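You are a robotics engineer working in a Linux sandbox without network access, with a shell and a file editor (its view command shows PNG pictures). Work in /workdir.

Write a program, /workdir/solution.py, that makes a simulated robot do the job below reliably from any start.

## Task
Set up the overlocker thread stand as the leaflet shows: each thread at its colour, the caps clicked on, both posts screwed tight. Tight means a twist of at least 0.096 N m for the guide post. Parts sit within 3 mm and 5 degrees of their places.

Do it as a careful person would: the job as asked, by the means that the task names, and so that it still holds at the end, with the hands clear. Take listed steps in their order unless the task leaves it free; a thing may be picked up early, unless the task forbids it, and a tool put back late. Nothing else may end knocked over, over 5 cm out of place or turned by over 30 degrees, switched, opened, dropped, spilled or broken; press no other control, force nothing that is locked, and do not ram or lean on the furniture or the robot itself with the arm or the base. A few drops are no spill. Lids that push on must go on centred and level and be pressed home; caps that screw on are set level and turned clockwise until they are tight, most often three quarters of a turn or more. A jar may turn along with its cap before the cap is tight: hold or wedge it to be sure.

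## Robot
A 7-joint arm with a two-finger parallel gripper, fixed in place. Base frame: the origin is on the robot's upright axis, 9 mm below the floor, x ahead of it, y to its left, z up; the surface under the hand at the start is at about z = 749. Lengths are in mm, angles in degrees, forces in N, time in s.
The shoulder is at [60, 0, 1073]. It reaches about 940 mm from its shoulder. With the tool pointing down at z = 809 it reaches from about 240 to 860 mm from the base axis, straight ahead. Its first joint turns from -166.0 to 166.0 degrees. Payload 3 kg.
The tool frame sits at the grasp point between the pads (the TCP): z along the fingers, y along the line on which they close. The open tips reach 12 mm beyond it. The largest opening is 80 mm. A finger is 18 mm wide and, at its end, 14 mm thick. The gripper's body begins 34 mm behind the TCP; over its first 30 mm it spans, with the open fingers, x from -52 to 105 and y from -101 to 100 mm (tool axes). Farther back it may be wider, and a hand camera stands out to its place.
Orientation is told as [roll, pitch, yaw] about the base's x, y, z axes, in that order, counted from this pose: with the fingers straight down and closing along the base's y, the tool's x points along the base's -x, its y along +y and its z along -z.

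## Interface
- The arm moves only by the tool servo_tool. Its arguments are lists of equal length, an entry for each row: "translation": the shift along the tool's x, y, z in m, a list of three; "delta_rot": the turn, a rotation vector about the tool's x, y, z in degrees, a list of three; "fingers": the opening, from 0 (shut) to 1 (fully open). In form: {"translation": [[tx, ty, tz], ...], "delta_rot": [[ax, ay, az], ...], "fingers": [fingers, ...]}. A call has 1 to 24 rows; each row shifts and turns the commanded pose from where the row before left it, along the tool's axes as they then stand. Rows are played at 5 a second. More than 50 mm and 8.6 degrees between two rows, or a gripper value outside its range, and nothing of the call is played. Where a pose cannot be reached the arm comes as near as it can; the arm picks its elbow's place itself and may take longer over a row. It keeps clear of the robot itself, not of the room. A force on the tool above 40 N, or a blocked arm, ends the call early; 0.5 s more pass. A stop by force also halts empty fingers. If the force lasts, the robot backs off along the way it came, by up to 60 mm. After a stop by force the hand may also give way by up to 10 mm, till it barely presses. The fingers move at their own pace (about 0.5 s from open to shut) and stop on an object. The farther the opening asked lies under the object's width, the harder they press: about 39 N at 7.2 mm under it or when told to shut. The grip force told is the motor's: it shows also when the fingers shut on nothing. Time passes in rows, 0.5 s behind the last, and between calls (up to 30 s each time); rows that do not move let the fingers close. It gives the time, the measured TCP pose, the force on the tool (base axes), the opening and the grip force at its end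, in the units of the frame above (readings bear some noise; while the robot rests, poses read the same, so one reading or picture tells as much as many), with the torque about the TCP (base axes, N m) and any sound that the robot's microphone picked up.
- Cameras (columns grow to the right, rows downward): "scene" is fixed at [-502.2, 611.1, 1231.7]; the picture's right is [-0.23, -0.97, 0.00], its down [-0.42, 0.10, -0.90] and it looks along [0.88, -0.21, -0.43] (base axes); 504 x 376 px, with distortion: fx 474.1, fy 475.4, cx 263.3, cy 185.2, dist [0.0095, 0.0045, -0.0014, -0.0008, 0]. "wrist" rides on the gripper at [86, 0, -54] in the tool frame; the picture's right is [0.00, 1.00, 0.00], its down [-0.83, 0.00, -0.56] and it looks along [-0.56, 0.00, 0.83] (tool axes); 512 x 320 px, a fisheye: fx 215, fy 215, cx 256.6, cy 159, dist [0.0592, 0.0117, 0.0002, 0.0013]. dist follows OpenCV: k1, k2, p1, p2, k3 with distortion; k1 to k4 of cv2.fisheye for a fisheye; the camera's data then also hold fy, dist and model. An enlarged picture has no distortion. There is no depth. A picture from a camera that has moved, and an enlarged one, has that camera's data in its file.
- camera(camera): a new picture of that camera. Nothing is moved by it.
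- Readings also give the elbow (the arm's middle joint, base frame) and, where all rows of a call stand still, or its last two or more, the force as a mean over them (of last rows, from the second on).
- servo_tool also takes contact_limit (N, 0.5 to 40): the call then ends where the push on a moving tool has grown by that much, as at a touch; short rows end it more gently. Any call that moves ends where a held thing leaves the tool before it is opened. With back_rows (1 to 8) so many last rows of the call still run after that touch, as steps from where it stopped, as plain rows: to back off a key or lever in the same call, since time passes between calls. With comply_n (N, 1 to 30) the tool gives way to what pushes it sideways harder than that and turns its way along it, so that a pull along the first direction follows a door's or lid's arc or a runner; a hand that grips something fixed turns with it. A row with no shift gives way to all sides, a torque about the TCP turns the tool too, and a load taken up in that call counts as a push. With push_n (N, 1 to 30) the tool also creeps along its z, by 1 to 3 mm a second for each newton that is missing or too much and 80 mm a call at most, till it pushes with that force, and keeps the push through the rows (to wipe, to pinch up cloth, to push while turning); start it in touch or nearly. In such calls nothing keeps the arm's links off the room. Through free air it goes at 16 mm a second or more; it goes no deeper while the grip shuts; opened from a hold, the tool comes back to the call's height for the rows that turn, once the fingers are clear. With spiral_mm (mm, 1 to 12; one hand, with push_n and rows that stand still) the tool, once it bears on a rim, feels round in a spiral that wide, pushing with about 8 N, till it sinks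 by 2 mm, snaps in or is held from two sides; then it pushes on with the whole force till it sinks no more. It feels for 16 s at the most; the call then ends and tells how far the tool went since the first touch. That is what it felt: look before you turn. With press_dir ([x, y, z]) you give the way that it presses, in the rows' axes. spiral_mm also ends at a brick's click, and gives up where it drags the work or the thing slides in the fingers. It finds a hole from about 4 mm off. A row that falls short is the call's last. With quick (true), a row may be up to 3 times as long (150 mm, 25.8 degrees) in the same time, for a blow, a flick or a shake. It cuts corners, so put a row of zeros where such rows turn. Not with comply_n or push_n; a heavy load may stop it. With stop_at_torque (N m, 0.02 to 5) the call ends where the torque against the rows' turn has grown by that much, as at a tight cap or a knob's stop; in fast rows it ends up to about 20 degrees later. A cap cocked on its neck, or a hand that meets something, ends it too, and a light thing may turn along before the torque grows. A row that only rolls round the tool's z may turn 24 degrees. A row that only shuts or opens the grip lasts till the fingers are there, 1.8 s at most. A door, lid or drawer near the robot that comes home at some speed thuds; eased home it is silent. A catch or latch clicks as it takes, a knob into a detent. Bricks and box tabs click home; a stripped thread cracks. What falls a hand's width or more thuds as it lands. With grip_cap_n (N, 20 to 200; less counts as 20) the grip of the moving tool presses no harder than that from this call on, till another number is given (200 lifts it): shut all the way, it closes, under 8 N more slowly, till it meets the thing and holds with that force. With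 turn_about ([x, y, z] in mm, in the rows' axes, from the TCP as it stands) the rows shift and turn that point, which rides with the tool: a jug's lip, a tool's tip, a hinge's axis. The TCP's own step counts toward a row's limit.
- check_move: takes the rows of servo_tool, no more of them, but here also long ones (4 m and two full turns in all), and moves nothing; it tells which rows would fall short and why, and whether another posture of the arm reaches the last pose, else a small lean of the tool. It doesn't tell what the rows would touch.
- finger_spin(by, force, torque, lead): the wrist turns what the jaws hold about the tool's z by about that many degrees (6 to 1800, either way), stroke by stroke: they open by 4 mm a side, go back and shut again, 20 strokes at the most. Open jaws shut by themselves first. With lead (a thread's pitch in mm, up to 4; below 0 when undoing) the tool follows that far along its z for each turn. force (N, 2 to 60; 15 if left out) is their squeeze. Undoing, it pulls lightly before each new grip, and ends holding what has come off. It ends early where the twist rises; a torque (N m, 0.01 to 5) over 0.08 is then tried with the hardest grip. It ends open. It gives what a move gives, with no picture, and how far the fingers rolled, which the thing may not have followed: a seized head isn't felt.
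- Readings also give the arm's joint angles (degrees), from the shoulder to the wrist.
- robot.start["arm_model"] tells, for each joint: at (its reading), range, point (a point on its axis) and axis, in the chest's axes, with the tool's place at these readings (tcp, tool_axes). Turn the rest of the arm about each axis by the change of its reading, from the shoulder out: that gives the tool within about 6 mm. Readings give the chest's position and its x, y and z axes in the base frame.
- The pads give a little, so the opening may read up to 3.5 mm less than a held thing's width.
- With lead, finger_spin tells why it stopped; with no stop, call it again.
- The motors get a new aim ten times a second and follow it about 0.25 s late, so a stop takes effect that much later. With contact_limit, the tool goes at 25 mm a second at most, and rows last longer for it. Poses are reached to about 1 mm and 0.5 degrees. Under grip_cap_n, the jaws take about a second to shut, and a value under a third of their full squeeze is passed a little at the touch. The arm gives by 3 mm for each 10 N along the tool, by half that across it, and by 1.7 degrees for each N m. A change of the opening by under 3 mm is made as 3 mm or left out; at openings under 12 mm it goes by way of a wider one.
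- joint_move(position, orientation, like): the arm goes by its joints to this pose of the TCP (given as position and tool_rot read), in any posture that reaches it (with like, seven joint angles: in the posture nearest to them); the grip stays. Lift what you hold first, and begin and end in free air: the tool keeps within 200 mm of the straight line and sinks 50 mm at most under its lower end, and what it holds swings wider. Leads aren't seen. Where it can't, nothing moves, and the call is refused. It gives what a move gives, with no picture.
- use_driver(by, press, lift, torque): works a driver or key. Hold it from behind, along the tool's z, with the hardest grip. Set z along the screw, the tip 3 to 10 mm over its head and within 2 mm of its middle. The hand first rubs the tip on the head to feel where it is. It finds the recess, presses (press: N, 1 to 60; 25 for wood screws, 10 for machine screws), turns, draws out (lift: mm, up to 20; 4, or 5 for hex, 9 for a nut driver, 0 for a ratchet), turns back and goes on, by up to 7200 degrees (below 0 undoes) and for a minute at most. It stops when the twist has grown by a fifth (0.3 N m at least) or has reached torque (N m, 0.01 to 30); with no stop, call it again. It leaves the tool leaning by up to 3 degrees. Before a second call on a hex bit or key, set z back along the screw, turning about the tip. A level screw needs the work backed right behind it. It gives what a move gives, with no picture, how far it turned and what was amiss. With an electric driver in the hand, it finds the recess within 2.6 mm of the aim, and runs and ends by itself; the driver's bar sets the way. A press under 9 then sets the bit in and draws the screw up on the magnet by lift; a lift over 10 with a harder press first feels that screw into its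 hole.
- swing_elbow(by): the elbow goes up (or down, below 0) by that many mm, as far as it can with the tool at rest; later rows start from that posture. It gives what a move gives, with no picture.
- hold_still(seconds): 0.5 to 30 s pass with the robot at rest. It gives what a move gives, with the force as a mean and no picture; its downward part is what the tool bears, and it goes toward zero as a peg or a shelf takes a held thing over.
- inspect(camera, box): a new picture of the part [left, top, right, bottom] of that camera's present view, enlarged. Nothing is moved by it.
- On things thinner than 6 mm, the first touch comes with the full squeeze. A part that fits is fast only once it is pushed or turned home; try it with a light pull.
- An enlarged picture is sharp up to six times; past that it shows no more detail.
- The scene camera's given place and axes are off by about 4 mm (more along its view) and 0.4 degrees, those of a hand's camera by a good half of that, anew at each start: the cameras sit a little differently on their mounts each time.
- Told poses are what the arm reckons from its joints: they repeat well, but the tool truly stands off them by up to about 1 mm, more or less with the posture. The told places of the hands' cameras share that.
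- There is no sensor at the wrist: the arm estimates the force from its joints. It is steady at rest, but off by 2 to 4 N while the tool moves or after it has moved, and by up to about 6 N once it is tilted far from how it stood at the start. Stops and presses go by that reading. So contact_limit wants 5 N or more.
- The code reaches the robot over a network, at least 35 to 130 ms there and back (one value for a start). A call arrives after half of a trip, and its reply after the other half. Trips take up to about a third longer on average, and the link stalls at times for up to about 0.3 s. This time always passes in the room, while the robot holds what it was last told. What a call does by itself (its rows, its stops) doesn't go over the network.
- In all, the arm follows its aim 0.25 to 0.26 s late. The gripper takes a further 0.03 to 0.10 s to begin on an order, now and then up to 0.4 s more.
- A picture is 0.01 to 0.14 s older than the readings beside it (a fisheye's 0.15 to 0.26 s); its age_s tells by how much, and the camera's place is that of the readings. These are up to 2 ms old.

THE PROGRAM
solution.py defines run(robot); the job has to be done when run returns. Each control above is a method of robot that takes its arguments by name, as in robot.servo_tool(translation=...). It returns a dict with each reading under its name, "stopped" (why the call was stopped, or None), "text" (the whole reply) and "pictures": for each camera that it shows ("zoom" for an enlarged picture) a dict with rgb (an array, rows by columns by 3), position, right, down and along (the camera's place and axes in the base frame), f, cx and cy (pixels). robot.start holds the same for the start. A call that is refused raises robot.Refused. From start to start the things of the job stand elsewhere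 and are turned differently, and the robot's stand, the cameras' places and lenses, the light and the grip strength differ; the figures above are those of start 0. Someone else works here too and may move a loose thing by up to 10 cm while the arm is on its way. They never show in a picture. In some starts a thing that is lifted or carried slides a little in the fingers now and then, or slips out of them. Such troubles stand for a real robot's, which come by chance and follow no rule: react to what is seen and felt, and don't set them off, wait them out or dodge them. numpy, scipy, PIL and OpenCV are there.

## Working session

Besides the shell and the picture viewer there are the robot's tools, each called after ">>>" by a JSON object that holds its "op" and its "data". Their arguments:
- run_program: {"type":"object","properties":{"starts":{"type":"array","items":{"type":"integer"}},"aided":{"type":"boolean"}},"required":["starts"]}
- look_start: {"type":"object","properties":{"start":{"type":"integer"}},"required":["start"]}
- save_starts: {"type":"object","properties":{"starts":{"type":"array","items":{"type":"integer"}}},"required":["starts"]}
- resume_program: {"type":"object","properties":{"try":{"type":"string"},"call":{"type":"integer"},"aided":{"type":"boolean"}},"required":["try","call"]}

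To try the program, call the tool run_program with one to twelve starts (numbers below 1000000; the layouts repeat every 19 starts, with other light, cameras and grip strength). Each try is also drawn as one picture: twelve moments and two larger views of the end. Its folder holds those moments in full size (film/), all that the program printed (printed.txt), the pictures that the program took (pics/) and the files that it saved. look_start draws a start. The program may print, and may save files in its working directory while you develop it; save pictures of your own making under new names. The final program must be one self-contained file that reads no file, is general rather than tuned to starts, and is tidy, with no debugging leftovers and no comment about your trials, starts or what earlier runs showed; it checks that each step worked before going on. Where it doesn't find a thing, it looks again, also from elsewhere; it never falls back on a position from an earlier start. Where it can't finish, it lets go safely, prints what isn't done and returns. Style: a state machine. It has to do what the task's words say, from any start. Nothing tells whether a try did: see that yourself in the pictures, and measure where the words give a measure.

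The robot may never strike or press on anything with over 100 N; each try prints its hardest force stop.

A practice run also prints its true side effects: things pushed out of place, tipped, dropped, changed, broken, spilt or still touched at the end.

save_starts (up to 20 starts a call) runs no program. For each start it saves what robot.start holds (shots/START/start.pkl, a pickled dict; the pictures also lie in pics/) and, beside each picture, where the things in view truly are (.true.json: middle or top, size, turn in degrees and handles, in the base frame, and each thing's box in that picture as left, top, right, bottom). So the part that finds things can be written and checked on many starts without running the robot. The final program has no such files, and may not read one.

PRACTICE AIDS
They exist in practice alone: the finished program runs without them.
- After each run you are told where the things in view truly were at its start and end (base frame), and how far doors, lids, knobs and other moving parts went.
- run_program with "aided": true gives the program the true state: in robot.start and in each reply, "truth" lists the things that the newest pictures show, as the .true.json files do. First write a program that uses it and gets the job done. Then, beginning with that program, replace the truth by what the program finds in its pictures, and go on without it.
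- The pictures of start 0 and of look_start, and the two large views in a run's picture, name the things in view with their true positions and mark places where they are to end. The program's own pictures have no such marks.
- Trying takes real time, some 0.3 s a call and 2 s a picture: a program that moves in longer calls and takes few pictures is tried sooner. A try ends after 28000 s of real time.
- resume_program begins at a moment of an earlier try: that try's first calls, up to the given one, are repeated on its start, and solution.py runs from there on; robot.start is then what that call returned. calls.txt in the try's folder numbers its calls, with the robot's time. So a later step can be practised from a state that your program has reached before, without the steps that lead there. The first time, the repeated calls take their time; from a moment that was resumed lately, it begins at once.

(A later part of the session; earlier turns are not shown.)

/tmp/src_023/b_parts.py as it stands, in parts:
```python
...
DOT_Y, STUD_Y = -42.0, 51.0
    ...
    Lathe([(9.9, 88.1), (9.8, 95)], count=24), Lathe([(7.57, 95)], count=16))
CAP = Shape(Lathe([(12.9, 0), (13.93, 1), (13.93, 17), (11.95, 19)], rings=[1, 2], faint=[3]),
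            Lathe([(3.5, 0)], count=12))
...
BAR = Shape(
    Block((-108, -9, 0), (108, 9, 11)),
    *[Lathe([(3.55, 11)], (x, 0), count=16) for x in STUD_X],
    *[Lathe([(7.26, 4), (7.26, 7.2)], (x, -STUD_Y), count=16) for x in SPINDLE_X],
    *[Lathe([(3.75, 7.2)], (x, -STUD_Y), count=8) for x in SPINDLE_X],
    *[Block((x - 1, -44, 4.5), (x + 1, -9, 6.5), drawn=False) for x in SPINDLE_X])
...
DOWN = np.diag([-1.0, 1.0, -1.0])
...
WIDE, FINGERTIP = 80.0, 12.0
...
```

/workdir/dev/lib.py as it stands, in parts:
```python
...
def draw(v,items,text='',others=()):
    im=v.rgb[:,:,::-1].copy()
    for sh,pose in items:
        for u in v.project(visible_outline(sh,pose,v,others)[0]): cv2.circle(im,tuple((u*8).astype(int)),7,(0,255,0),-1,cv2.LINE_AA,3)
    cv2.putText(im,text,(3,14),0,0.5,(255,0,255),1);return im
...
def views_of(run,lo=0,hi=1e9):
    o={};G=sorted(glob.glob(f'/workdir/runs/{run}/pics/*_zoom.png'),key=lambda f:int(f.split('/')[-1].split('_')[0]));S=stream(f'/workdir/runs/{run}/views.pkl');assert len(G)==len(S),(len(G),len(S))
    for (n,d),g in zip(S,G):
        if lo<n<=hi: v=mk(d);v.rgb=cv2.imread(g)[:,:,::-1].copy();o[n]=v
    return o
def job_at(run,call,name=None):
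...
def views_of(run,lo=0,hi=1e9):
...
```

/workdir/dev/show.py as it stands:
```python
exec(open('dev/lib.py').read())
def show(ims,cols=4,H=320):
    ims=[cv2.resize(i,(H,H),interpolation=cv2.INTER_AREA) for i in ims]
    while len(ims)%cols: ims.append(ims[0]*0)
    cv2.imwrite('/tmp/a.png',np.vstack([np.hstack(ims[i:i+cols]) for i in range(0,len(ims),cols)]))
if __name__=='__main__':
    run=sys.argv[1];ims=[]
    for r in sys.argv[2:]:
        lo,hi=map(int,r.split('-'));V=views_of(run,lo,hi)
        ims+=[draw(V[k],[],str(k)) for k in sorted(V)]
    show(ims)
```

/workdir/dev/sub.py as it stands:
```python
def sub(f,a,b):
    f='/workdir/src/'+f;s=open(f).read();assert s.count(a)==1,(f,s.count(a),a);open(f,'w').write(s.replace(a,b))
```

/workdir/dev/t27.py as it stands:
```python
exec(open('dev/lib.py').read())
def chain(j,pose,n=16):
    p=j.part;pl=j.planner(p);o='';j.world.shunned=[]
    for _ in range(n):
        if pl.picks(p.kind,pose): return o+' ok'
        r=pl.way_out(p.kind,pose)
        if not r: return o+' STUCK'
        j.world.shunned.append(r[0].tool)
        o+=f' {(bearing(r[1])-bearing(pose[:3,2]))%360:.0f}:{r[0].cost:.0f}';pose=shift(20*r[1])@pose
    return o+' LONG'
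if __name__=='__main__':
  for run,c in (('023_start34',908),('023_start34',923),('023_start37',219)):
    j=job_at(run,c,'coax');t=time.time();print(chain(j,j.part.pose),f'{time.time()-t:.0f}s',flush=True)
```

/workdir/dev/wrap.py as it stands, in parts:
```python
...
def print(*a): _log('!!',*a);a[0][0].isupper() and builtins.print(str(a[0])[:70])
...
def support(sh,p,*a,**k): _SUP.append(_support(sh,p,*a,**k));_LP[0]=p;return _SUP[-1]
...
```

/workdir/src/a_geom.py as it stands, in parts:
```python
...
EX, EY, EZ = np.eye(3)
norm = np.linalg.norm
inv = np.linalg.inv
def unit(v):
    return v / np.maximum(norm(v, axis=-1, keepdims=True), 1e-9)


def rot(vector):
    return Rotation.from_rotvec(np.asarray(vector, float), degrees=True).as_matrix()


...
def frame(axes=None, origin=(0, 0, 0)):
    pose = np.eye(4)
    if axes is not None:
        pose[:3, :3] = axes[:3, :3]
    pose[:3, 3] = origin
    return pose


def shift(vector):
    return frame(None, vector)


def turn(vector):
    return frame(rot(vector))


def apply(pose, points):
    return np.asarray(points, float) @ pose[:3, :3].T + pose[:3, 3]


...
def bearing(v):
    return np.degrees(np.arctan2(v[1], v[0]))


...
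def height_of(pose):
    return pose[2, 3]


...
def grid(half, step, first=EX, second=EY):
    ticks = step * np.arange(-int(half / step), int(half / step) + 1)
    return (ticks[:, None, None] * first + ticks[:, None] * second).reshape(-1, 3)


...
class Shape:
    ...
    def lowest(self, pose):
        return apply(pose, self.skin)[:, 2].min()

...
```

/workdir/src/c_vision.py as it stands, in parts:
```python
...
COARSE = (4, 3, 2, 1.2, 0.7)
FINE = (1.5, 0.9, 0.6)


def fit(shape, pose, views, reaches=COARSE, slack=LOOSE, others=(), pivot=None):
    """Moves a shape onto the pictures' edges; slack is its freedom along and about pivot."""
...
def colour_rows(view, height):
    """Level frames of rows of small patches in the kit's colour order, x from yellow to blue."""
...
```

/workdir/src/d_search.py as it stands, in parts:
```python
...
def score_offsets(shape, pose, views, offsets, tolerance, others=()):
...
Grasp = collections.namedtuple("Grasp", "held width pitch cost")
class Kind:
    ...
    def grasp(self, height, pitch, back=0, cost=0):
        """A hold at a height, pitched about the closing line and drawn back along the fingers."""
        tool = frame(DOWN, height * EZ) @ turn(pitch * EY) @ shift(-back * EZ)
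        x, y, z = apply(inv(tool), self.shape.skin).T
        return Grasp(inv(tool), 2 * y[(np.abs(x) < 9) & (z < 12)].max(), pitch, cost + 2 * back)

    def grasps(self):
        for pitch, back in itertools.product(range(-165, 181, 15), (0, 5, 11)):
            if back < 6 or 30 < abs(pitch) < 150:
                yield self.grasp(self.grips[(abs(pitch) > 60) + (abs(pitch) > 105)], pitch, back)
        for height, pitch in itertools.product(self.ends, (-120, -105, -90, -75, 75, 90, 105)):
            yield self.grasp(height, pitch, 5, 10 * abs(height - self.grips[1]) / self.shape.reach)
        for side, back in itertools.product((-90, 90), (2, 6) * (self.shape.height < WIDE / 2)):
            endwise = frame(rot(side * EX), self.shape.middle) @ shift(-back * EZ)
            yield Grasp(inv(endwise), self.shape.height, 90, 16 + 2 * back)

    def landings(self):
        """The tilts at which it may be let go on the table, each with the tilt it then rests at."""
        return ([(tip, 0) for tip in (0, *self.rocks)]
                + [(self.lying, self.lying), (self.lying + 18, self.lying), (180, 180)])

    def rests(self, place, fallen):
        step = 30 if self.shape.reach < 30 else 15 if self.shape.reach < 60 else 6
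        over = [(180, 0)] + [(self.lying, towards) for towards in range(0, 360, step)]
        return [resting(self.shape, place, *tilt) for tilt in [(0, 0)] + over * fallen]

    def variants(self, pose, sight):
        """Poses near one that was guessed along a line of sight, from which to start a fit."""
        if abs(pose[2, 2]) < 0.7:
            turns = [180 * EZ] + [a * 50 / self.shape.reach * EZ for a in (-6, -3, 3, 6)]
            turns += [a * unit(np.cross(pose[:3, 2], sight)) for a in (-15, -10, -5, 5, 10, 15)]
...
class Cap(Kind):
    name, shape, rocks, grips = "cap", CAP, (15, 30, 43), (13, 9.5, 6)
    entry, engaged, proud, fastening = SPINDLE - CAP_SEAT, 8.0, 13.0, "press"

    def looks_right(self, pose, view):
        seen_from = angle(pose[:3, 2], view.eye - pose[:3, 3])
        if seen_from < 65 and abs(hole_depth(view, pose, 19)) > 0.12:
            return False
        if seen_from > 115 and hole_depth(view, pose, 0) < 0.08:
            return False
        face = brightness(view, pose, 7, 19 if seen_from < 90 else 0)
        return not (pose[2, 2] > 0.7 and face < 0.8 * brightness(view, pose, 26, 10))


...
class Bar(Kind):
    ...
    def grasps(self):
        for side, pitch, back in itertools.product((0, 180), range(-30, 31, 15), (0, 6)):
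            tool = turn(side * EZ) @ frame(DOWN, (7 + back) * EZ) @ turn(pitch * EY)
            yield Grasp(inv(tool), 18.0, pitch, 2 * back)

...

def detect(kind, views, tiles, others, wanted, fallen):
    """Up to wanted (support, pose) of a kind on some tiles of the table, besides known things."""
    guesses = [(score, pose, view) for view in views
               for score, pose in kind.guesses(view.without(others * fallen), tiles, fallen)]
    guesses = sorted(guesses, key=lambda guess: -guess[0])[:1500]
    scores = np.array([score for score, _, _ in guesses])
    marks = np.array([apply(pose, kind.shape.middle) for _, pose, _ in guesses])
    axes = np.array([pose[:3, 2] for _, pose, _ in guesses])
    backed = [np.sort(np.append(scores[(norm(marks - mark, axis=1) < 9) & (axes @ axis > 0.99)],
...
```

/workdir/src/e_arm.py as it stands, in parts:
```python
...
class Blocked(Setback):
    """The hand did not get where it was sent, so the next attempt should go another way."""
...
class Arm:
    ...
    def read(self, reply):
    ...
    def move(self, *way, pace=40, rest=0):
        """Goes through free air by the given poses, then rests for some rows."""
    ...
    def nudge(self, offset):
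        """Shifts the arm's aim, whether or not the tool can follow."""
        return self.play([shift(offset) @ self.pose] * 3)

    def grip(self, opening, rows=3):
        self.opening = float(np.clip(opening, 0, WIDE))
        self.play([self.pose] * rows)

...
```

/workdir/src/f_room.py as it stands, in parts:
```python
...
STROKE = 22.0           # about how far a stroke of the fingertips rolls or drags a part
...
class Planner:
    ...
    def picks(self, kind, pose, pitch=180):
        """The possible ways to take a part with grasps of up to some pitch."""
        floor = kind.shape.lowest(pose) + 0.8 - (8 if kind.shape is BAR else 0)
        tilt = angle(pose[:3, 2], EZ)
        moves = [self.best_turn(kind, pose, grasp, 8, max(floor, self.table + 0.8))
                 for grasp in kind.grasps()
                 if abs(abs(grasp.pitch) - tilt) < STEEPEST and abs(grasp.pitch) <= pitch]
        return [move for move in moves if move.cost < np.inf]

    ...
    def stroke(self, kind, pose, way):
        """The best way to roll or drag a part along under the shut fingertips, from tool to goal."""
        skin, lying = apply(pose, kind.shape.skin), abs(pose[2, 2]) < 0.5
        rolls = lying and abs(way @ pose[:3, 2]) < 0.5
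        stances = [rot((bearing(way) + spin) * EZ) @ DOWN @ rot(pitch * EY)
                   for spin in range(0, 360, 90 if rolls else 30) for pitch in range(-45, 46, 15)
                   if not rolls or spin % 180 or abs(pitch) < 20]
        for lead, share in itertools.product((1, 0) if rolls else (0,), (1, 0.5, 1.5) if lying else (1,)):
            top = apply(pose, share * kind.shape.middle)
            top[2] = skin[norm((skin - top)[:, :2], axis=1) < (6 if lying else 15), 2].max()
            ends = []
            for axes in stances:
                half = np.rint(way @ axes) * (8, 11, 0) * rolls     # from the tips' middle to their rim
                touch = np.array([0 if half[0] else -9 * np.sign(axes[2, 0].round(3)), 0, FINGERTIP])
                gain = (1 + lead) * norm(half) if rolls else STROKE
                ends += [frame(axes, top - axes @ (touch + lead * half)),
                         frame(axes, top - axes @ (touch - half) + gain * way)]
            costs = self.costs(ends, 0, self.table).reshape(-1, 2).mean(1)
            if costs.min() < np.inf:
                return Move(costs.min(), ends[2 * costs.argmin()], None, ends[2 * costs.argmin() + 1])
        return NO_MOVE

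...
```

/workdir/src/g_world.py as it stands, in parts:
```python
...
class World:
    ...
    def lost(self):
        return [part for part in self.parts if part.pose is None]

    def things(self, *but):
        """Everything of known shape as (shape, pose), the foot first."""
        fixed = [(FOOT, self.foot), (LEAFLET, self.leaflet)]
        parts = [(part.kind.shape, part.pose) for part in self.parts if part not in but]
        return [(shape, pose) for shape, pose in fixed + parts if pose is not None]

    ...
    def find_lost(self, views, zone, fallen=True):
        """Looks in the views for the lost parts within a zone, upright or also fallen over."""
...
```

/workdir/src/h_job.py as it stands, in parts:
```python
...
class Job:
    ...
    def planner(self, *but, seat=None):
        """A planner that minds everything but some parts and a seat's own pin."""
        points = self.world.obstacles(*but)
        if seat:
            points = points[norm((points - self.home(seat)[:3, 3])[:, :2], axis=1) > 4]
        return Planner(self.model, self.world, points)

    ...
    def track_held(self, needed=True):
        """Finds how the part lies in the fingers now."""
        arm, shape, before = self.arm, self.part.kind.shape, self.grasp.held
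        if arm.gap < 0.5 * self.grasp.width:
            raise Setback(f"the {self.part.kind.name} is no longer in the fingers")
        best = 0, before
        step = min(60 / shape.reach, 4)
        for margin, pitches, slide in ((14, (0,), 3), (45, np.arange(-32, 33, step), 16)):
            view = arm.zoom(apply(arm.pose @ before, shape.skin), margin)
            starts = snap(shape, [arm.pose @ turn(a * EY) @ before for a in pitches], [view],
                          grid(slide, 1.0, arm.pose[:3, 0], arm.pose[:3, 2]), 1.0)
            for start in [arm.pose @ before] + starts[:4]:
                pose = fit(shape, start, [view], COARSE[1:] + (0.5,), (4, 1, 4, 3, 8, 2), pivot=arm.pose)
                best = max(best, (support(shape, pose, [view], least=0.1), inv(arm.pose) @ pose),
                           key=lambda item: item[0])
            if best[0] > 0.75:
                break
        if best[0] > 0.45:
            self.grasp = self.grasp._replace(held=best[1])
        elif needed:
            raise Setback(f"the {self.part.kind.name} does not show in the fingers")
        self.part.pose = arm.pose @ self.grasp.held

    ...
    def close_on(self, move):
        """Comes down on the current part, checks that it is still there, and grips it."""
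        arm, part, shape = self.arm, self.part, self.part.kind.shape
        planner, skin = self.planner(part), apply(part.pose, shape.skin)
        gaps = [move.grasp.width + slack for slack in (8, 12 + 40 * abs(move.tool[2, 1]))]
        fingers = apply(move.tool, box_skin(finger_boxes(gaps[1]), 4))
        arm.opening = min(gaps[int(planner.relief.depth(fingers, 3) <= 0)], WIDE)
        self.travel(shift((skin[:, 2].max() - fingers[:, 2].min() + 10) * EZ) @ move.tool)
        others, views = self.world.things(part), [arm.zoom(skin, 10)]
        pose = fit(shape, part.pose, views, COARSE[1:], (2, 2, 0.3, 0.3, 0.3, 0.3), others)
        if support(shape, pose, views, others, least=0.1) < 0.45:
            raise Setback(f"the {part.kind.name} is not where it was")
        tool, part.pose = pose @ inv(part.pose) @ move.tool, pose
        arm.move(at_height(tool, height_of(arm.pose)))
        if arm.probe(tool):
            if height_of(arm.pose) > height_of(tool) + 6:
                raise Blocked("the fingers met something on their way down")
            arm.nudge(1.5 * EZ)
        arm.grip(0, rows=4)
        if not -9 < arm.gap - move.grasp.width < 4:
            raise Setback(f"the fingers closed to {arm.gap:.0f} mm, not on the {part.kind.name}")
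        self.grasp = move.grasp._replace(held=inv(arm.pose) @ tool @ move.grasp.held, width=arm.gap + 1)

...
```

View /tmp/a.png

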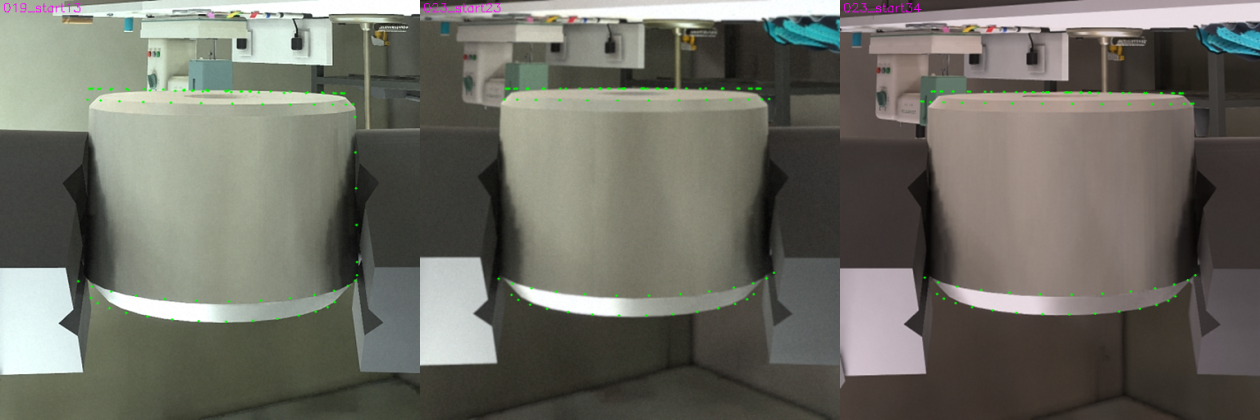

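```bash
cd /workdir && cat > /tmp/e.py <<'E'
exec(open('dev/sub.py').read())
sub('b_parts.py','faint=[3]','faint=[0, 3]')
sub('h_job.py','''            for start in [arm.pose @ before] + starts[:4]:
                pose = fit(shape, start, [view], COARSE[1:] + (0.5,), (4, 1, 4, 3, 8, 2), pivot=arm.pose)
''','''            for start, coarse in itertools.product([arm.pose @ before] + starts[:4], ((), (3, 2))):
                pose = fit(shape, start, [view], coarse + FINEST, (4, 1, 4, 3, 8, 2), pivot=arm.pose)
''')
sub('c_vision.py','''FINE = (1.5, 0.9, 0.6)
''','''FINE = (1.5, 0.9, 0.6)
FINEST = (1.2, 0.7, 0.5, 0.3)
''')
sub('d_search.py','(13, 9.5, 6)','(15, 9.5, 4)')
sub('d_search.py','''(0, 5, 11)):
            if back < 6 or''','''(0, 6, 10)):
            if back < 10 or''')
sub('d_search.py','self.grasp(height, pitch, 5, 10','self.grasp(height, pitch, 6 if abs(pitch) == 90 else 8, 10')
sub('f_room.py','''kind.shape.lowest(pose) + 0.8 - (8 if kind.shape is BAR else 0)''','''max(kind.shape.lowest(pose) - (8 if kind.shape is BAR else 0), self.table) + 1.5''')
sub('f_room.py','''8, max(floor, self.table + 0.8))''','''8, floor)''')
sub('h_job.py','''            if height_of(arm.pose) > height_of(tool) + 6:
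                raise Blocked("the fingers met something on their way down")
            arm.nudge(1.5 * EZ)
        arm.grip(0, rows=4)''','''            raise Blocked("the fingers met something on their way down")
        arm.grip(move.grasp.width + 1, rows=1)
        arm.grip(0, rows=4)''')
E
python /tmp/e.py; python -c "
import cv2,numpy as np
cv2.imwrite('/tmp/b.png',np.hstack([cv2.imread(f'runs/025_start{s}/film.png')[640:960,190:510] for s in (38,41,54,59)]))"; grep -h "^SEARCH" runs/025_start{38,41,54,59}/trace.txt | cut -c1-13 | tr '\n' ' '; tail -n 12 runs/025_start54/trace.txt | head -4
```

```text
SEARCH c163 t SEARCH c360 t SEARCH c556 t SEARCH c683 t SEARCH c714 t SEARCH c956 t SEARCH c1098  SEARCH c164 t SEARCH c450 t SEARCH c558 t SEARCH c733 t SEARCH c930 t SEARCH c997 t SEARCH c165 t SEARCH c342 t SEARCH c524 t SEARCH c686 t SEARCH c719 t SEARCH c90 t1 SEARCH c431 t SEARCH c597 t SEARCH c765 t SEARCH c914 t SEARCH c1104  MAKE_ROOM c883 t1548 r1531 cap 11 
COAX c883 t1548 r1531 cap 11 
!! coax: the hand cannot get at the cap
RECOVER c883 t1548 r1531 cap 11 
```

```bash
cd /workdir && python - <<'E'
__name__='x';exec(open('dev/show.py').read())
ims=[]
for run,c in (('025_start38',1098),('025_start41',997),('025_start54',765),('025_start59',1104)):
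    ims.append([draw(v,[],f'{run} {k}') for k,v in list(views_of(run,c,c+20).items())[:3]])
show([r[i] for i in range(3) for r in ims])
E
```

```text
(no output)
```

View /tmp/a.png

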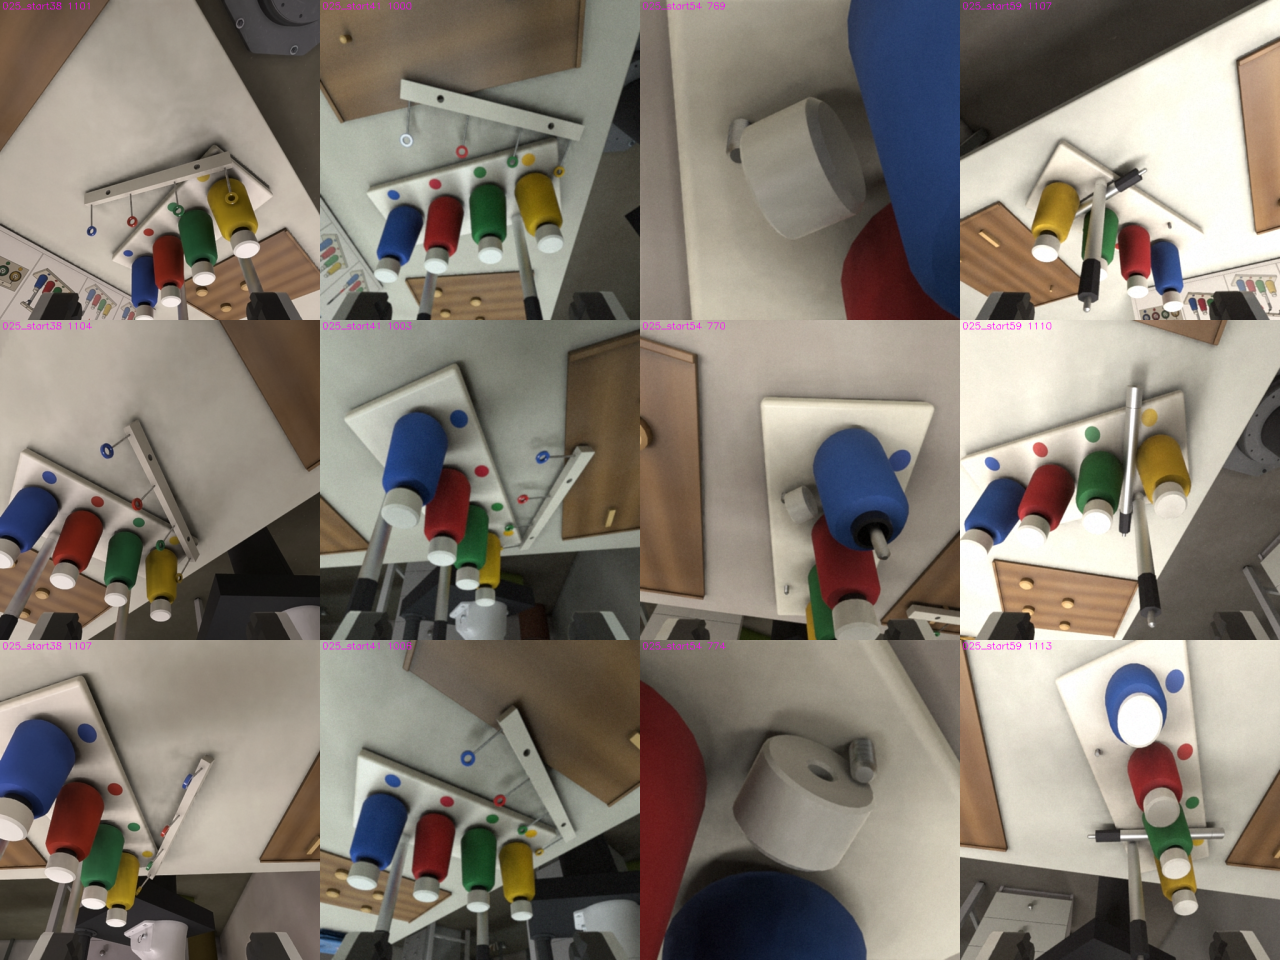

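```bash
cd /workdir && cat > /tmp/e.py <<'E'
exec(open('dev/sub.py').read())
s=open('src/d_search.py').read()
a=s.index('    def grasps(self):\n        for side, pitch, back');b=s.index('def detect(')
s=s[:a]+'''    def grasps(self):
        for side, pitch, back in itertools.product((0, 180), range(-30, 31, 15), (0, 6)):
            tool = turn(side * EZ) @ frame(DOWN, (7 + back) * EZ) @ turn(pitch * EY)
            yield Grasp(inv(tool), 18.0, pitch, 2 * back)

    def variants(self, pose, sight):
        """Turns about the row of eyelets, which is what a guess has to go by."""
        row = apply(pose, (0, -STUD_Y, 6))
        slope = unit(np.cross(pose[:3, 0], sight))
        return [shift(row) @ turn(a * slope) @ turn(b * pose[:3, 0]) @ shift(-row) @ pose
                for a in range(-12, 13, 3) for b in (-10, -5, 0, 5, 10)]

    def guesses(self, view, tiles, fallen):
        table, offsets = tiles[0, 2], grid(4, 2.0)
        for height in (6, 13, 20) + (40, 60, 80, 100, 120, 140) * fallen:
            for _, row, _ in colour_rows(view, table + height):
                for roll in range(-60, 31, 10) if fallen else (0,):
                    pose = row @ turn(roll * EX) @ shift((0, STUD_Y, -6))
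                    if height_of(pose) > table - 12:
                        scores = score_offsets(self.shape, pose, [view], offsets, 2.0)
                        yield scores.max(), shift(offsets[scores.argmax()]) @ pose


'''+s[b:]
open('src/d_search.py','w').write(s)
sub('f_room.py','''        stances = [rot((bearing(way) + spin) * EZ) @ DOWN @ rot(pitch * EY)
                   for spin in range(0, 360, 90 if rolls else 30) for pitch in range(-45, 46, 15)
                   if not rolls or spin % 180 or abs(pitch) < 20]
''','')
sub('f_room.py','''            ends = []
            for axes in stances:
                half = np.rint(way @ axes) * (8, 11, 0) * rolls     # from the tips' middle to their rim
                touch = np.array([0 if half[0] else -9 * np.sign(axes[2, 0].round(3)), 0, FINGERTIP])
                gain = (1 + lead) * norm(half) if rolls else STROKE
                ends += [frame(axes, top - axes @ (touch + lead * half)),
                         frame(axes, top - axes @ (touch - half) + gain * way)]
            costs = self.costs(ends, 0, self.table).reshape(-1, 2).mean(1)
''','''            ends, gains = [], []
            for spin, pitch in itertools.product(range(0, 360, 15), range(-45, 46, 15)):
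                axes = rot((bearing(way) + spin) * EZ) @ DOWN @ rot(pitch * EY)
                x, y, _ = way @ axes
                # A rolling part's touch wanders over the fingertips, from middle + half to middle - half.
                middle, half = (-9 * np.sign(pitch), 0, FINGERTIP), 11 * np.sign(y) * EY * rolls
                if rolls and abs(y) < 0.6 and abs(pitch) < 20:
                    middle, half = FINGERTIP * EZ, 8 * np.sign(x) * EX
                gains.append((1 + lead) * way @ axes @ half if rolls else STROKE)
                ends += [frame(axes, top - axes @ (middle + lead * half)),
                         frame(axes, top - axes @ (middle - half) + gains[-1] * way)]
            costs = self.costs(ends, 0, self.table).reshape(-1, 2).mean(1)
            costs += np.where(np.array(gains) > 7, 4 * (STROKE - np.array(gains)), np.inf)
''')
E
python /tmp/e.py; sed -i "s/for run,c in (('023_start34',908),('023_start34',923),('023_start37',219))/for run,c in (('025_start54',774),('023_start34',908),('023_start34',923))/" dev/t27.py; timeout 500 python dev/t27.py &
cat > dev/t32.py <<'E'
__name__='x';exec(open('dev/show.py').read());exec(open('dev/t27.py').read())
ims=[]
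for run,c in (('025_start38',1098),('025_start41',997),('023_start23',1026),('019_start11',863)):
    j=job_at(run,c,'search');w=j.world;V=list(views_of(run,c,c+20).values())[:3];p=w.lost()[0];t=time.time();w.find_lost(V,w.top)
    if p.pose is None: print(run,'none',time.time()-t);continue
    print(run,p.pose[:3,3],p.pose[2,:2],support(BAR,p.pose,V,w.things(p)),time.time()-t,[round(m.cost) for m in j.planner(p).picks(p.kind,p.pose)],flush=True)
    ims.append(draw(V[0],[(BAR,p.pose)]))
show(ims)
E
python dev/t32.py; wait
```

```text
 90:61 180:27 ok 1s
 90:79 180:25 90:55 180:10 90:26 180:10 90:48 ok 83s
025_start38 none 54.01389813423157
025_start41 none 59.02966356277466
023_start23 [495.47 204.15 738.84] [ 0.   -0.01] 0.8236157967577376 2.2997162342071533 [30, 16, 17, 26, 17, 16, 23, 26]
019_start11 [411.24 330.87 755.26] [-0.06  0.  ] 0.8978316103225557 1.9775197505950928 [16, 27, 6, 17, 7, 19, 16, 28, 7, 19, 2, 13, 16, 27]
 90:94 90:70 90:28 180:10 90:45 ok 48s
```

```bash
cd /workdir && ls && ls dev runs | head -150 && wc -l src/*.py && cat dev/build.sh
```

```text
dev
mont.py
pics
runs
shots
solution.py
src
start0
dev:
ba0.py
base.py
build.sh
collect.py
drop.py
exp1.py
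exp2.py
exp3.py
exp4.py
exp_base.py
lib.py
m1.py
m2.py
meas.py
resume.py
resume.txt
show.py
sub.py
sum.sh
sum2.sh
t1.py
t10.py
t11.py
t12.py
t13.py
t14.py
t15.py
t16.py
t17.py
t18.py
t19.py
t2.py
t20.py
t21.py
t22.py
t23.py
t24.py
t25.py
t26.py
t27.py
t28.py
t29.py
t3.py
t30.py
t31.py
t32.py
t4.py
t5.py
t6.py
t7.py
t8.py
t9.py
tries.py
wrap.py
x_foot.npy

runs:
002_start0
003_start0
004_start0
005_start6
005_start9
006_start0
006_start1
006_start10
006_start11
006_start13
006_start15
006_start3
006_start5
006_start8
006_start9
007_start0
008_start0
009_start0
010_start0
011_start0
012_start0
013_start21
013_start23
013_start26
013_start27
013_start29
013_start31
013_start33
013_start34
013_start35
013_start36
013_start37
014_start0
014_start23
014_start26
015_start0
015_start23
015_start29
015_start3
016_start20
016_start24
016_start25
016_start40
016_start46
016_start48
016_start53
016_start55
017_start24
017_start46
017_start48
017_start53
017_start55
018_start24
018_start25
018_start26
018_start46
018_start48
019_start11
019_start13
019_start31
019_start33
019_start9
020_start33
021_start33
022_start9
023_start20
023_start23
023_start34
023_start35
023_start37
024_start34
025_start38
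025_start41
025_start50
025_start54
025_start59
   203 src/a_geom.py
    62 src/b_parts.py
   306 src/c_vision.py
   347 src/d_search.py
   195 src/e_arm.py
   271 src/f_room.py
   124 src/g_world.py
   598 src/h_job.py
  2106 total
cd /workdir; cat src/[a-h]_*.py "$@" > solution.py; python3 -c "import runpy,os;os.chdir('/tmp');runpy.run_path('/workdir/solution.py')"
```

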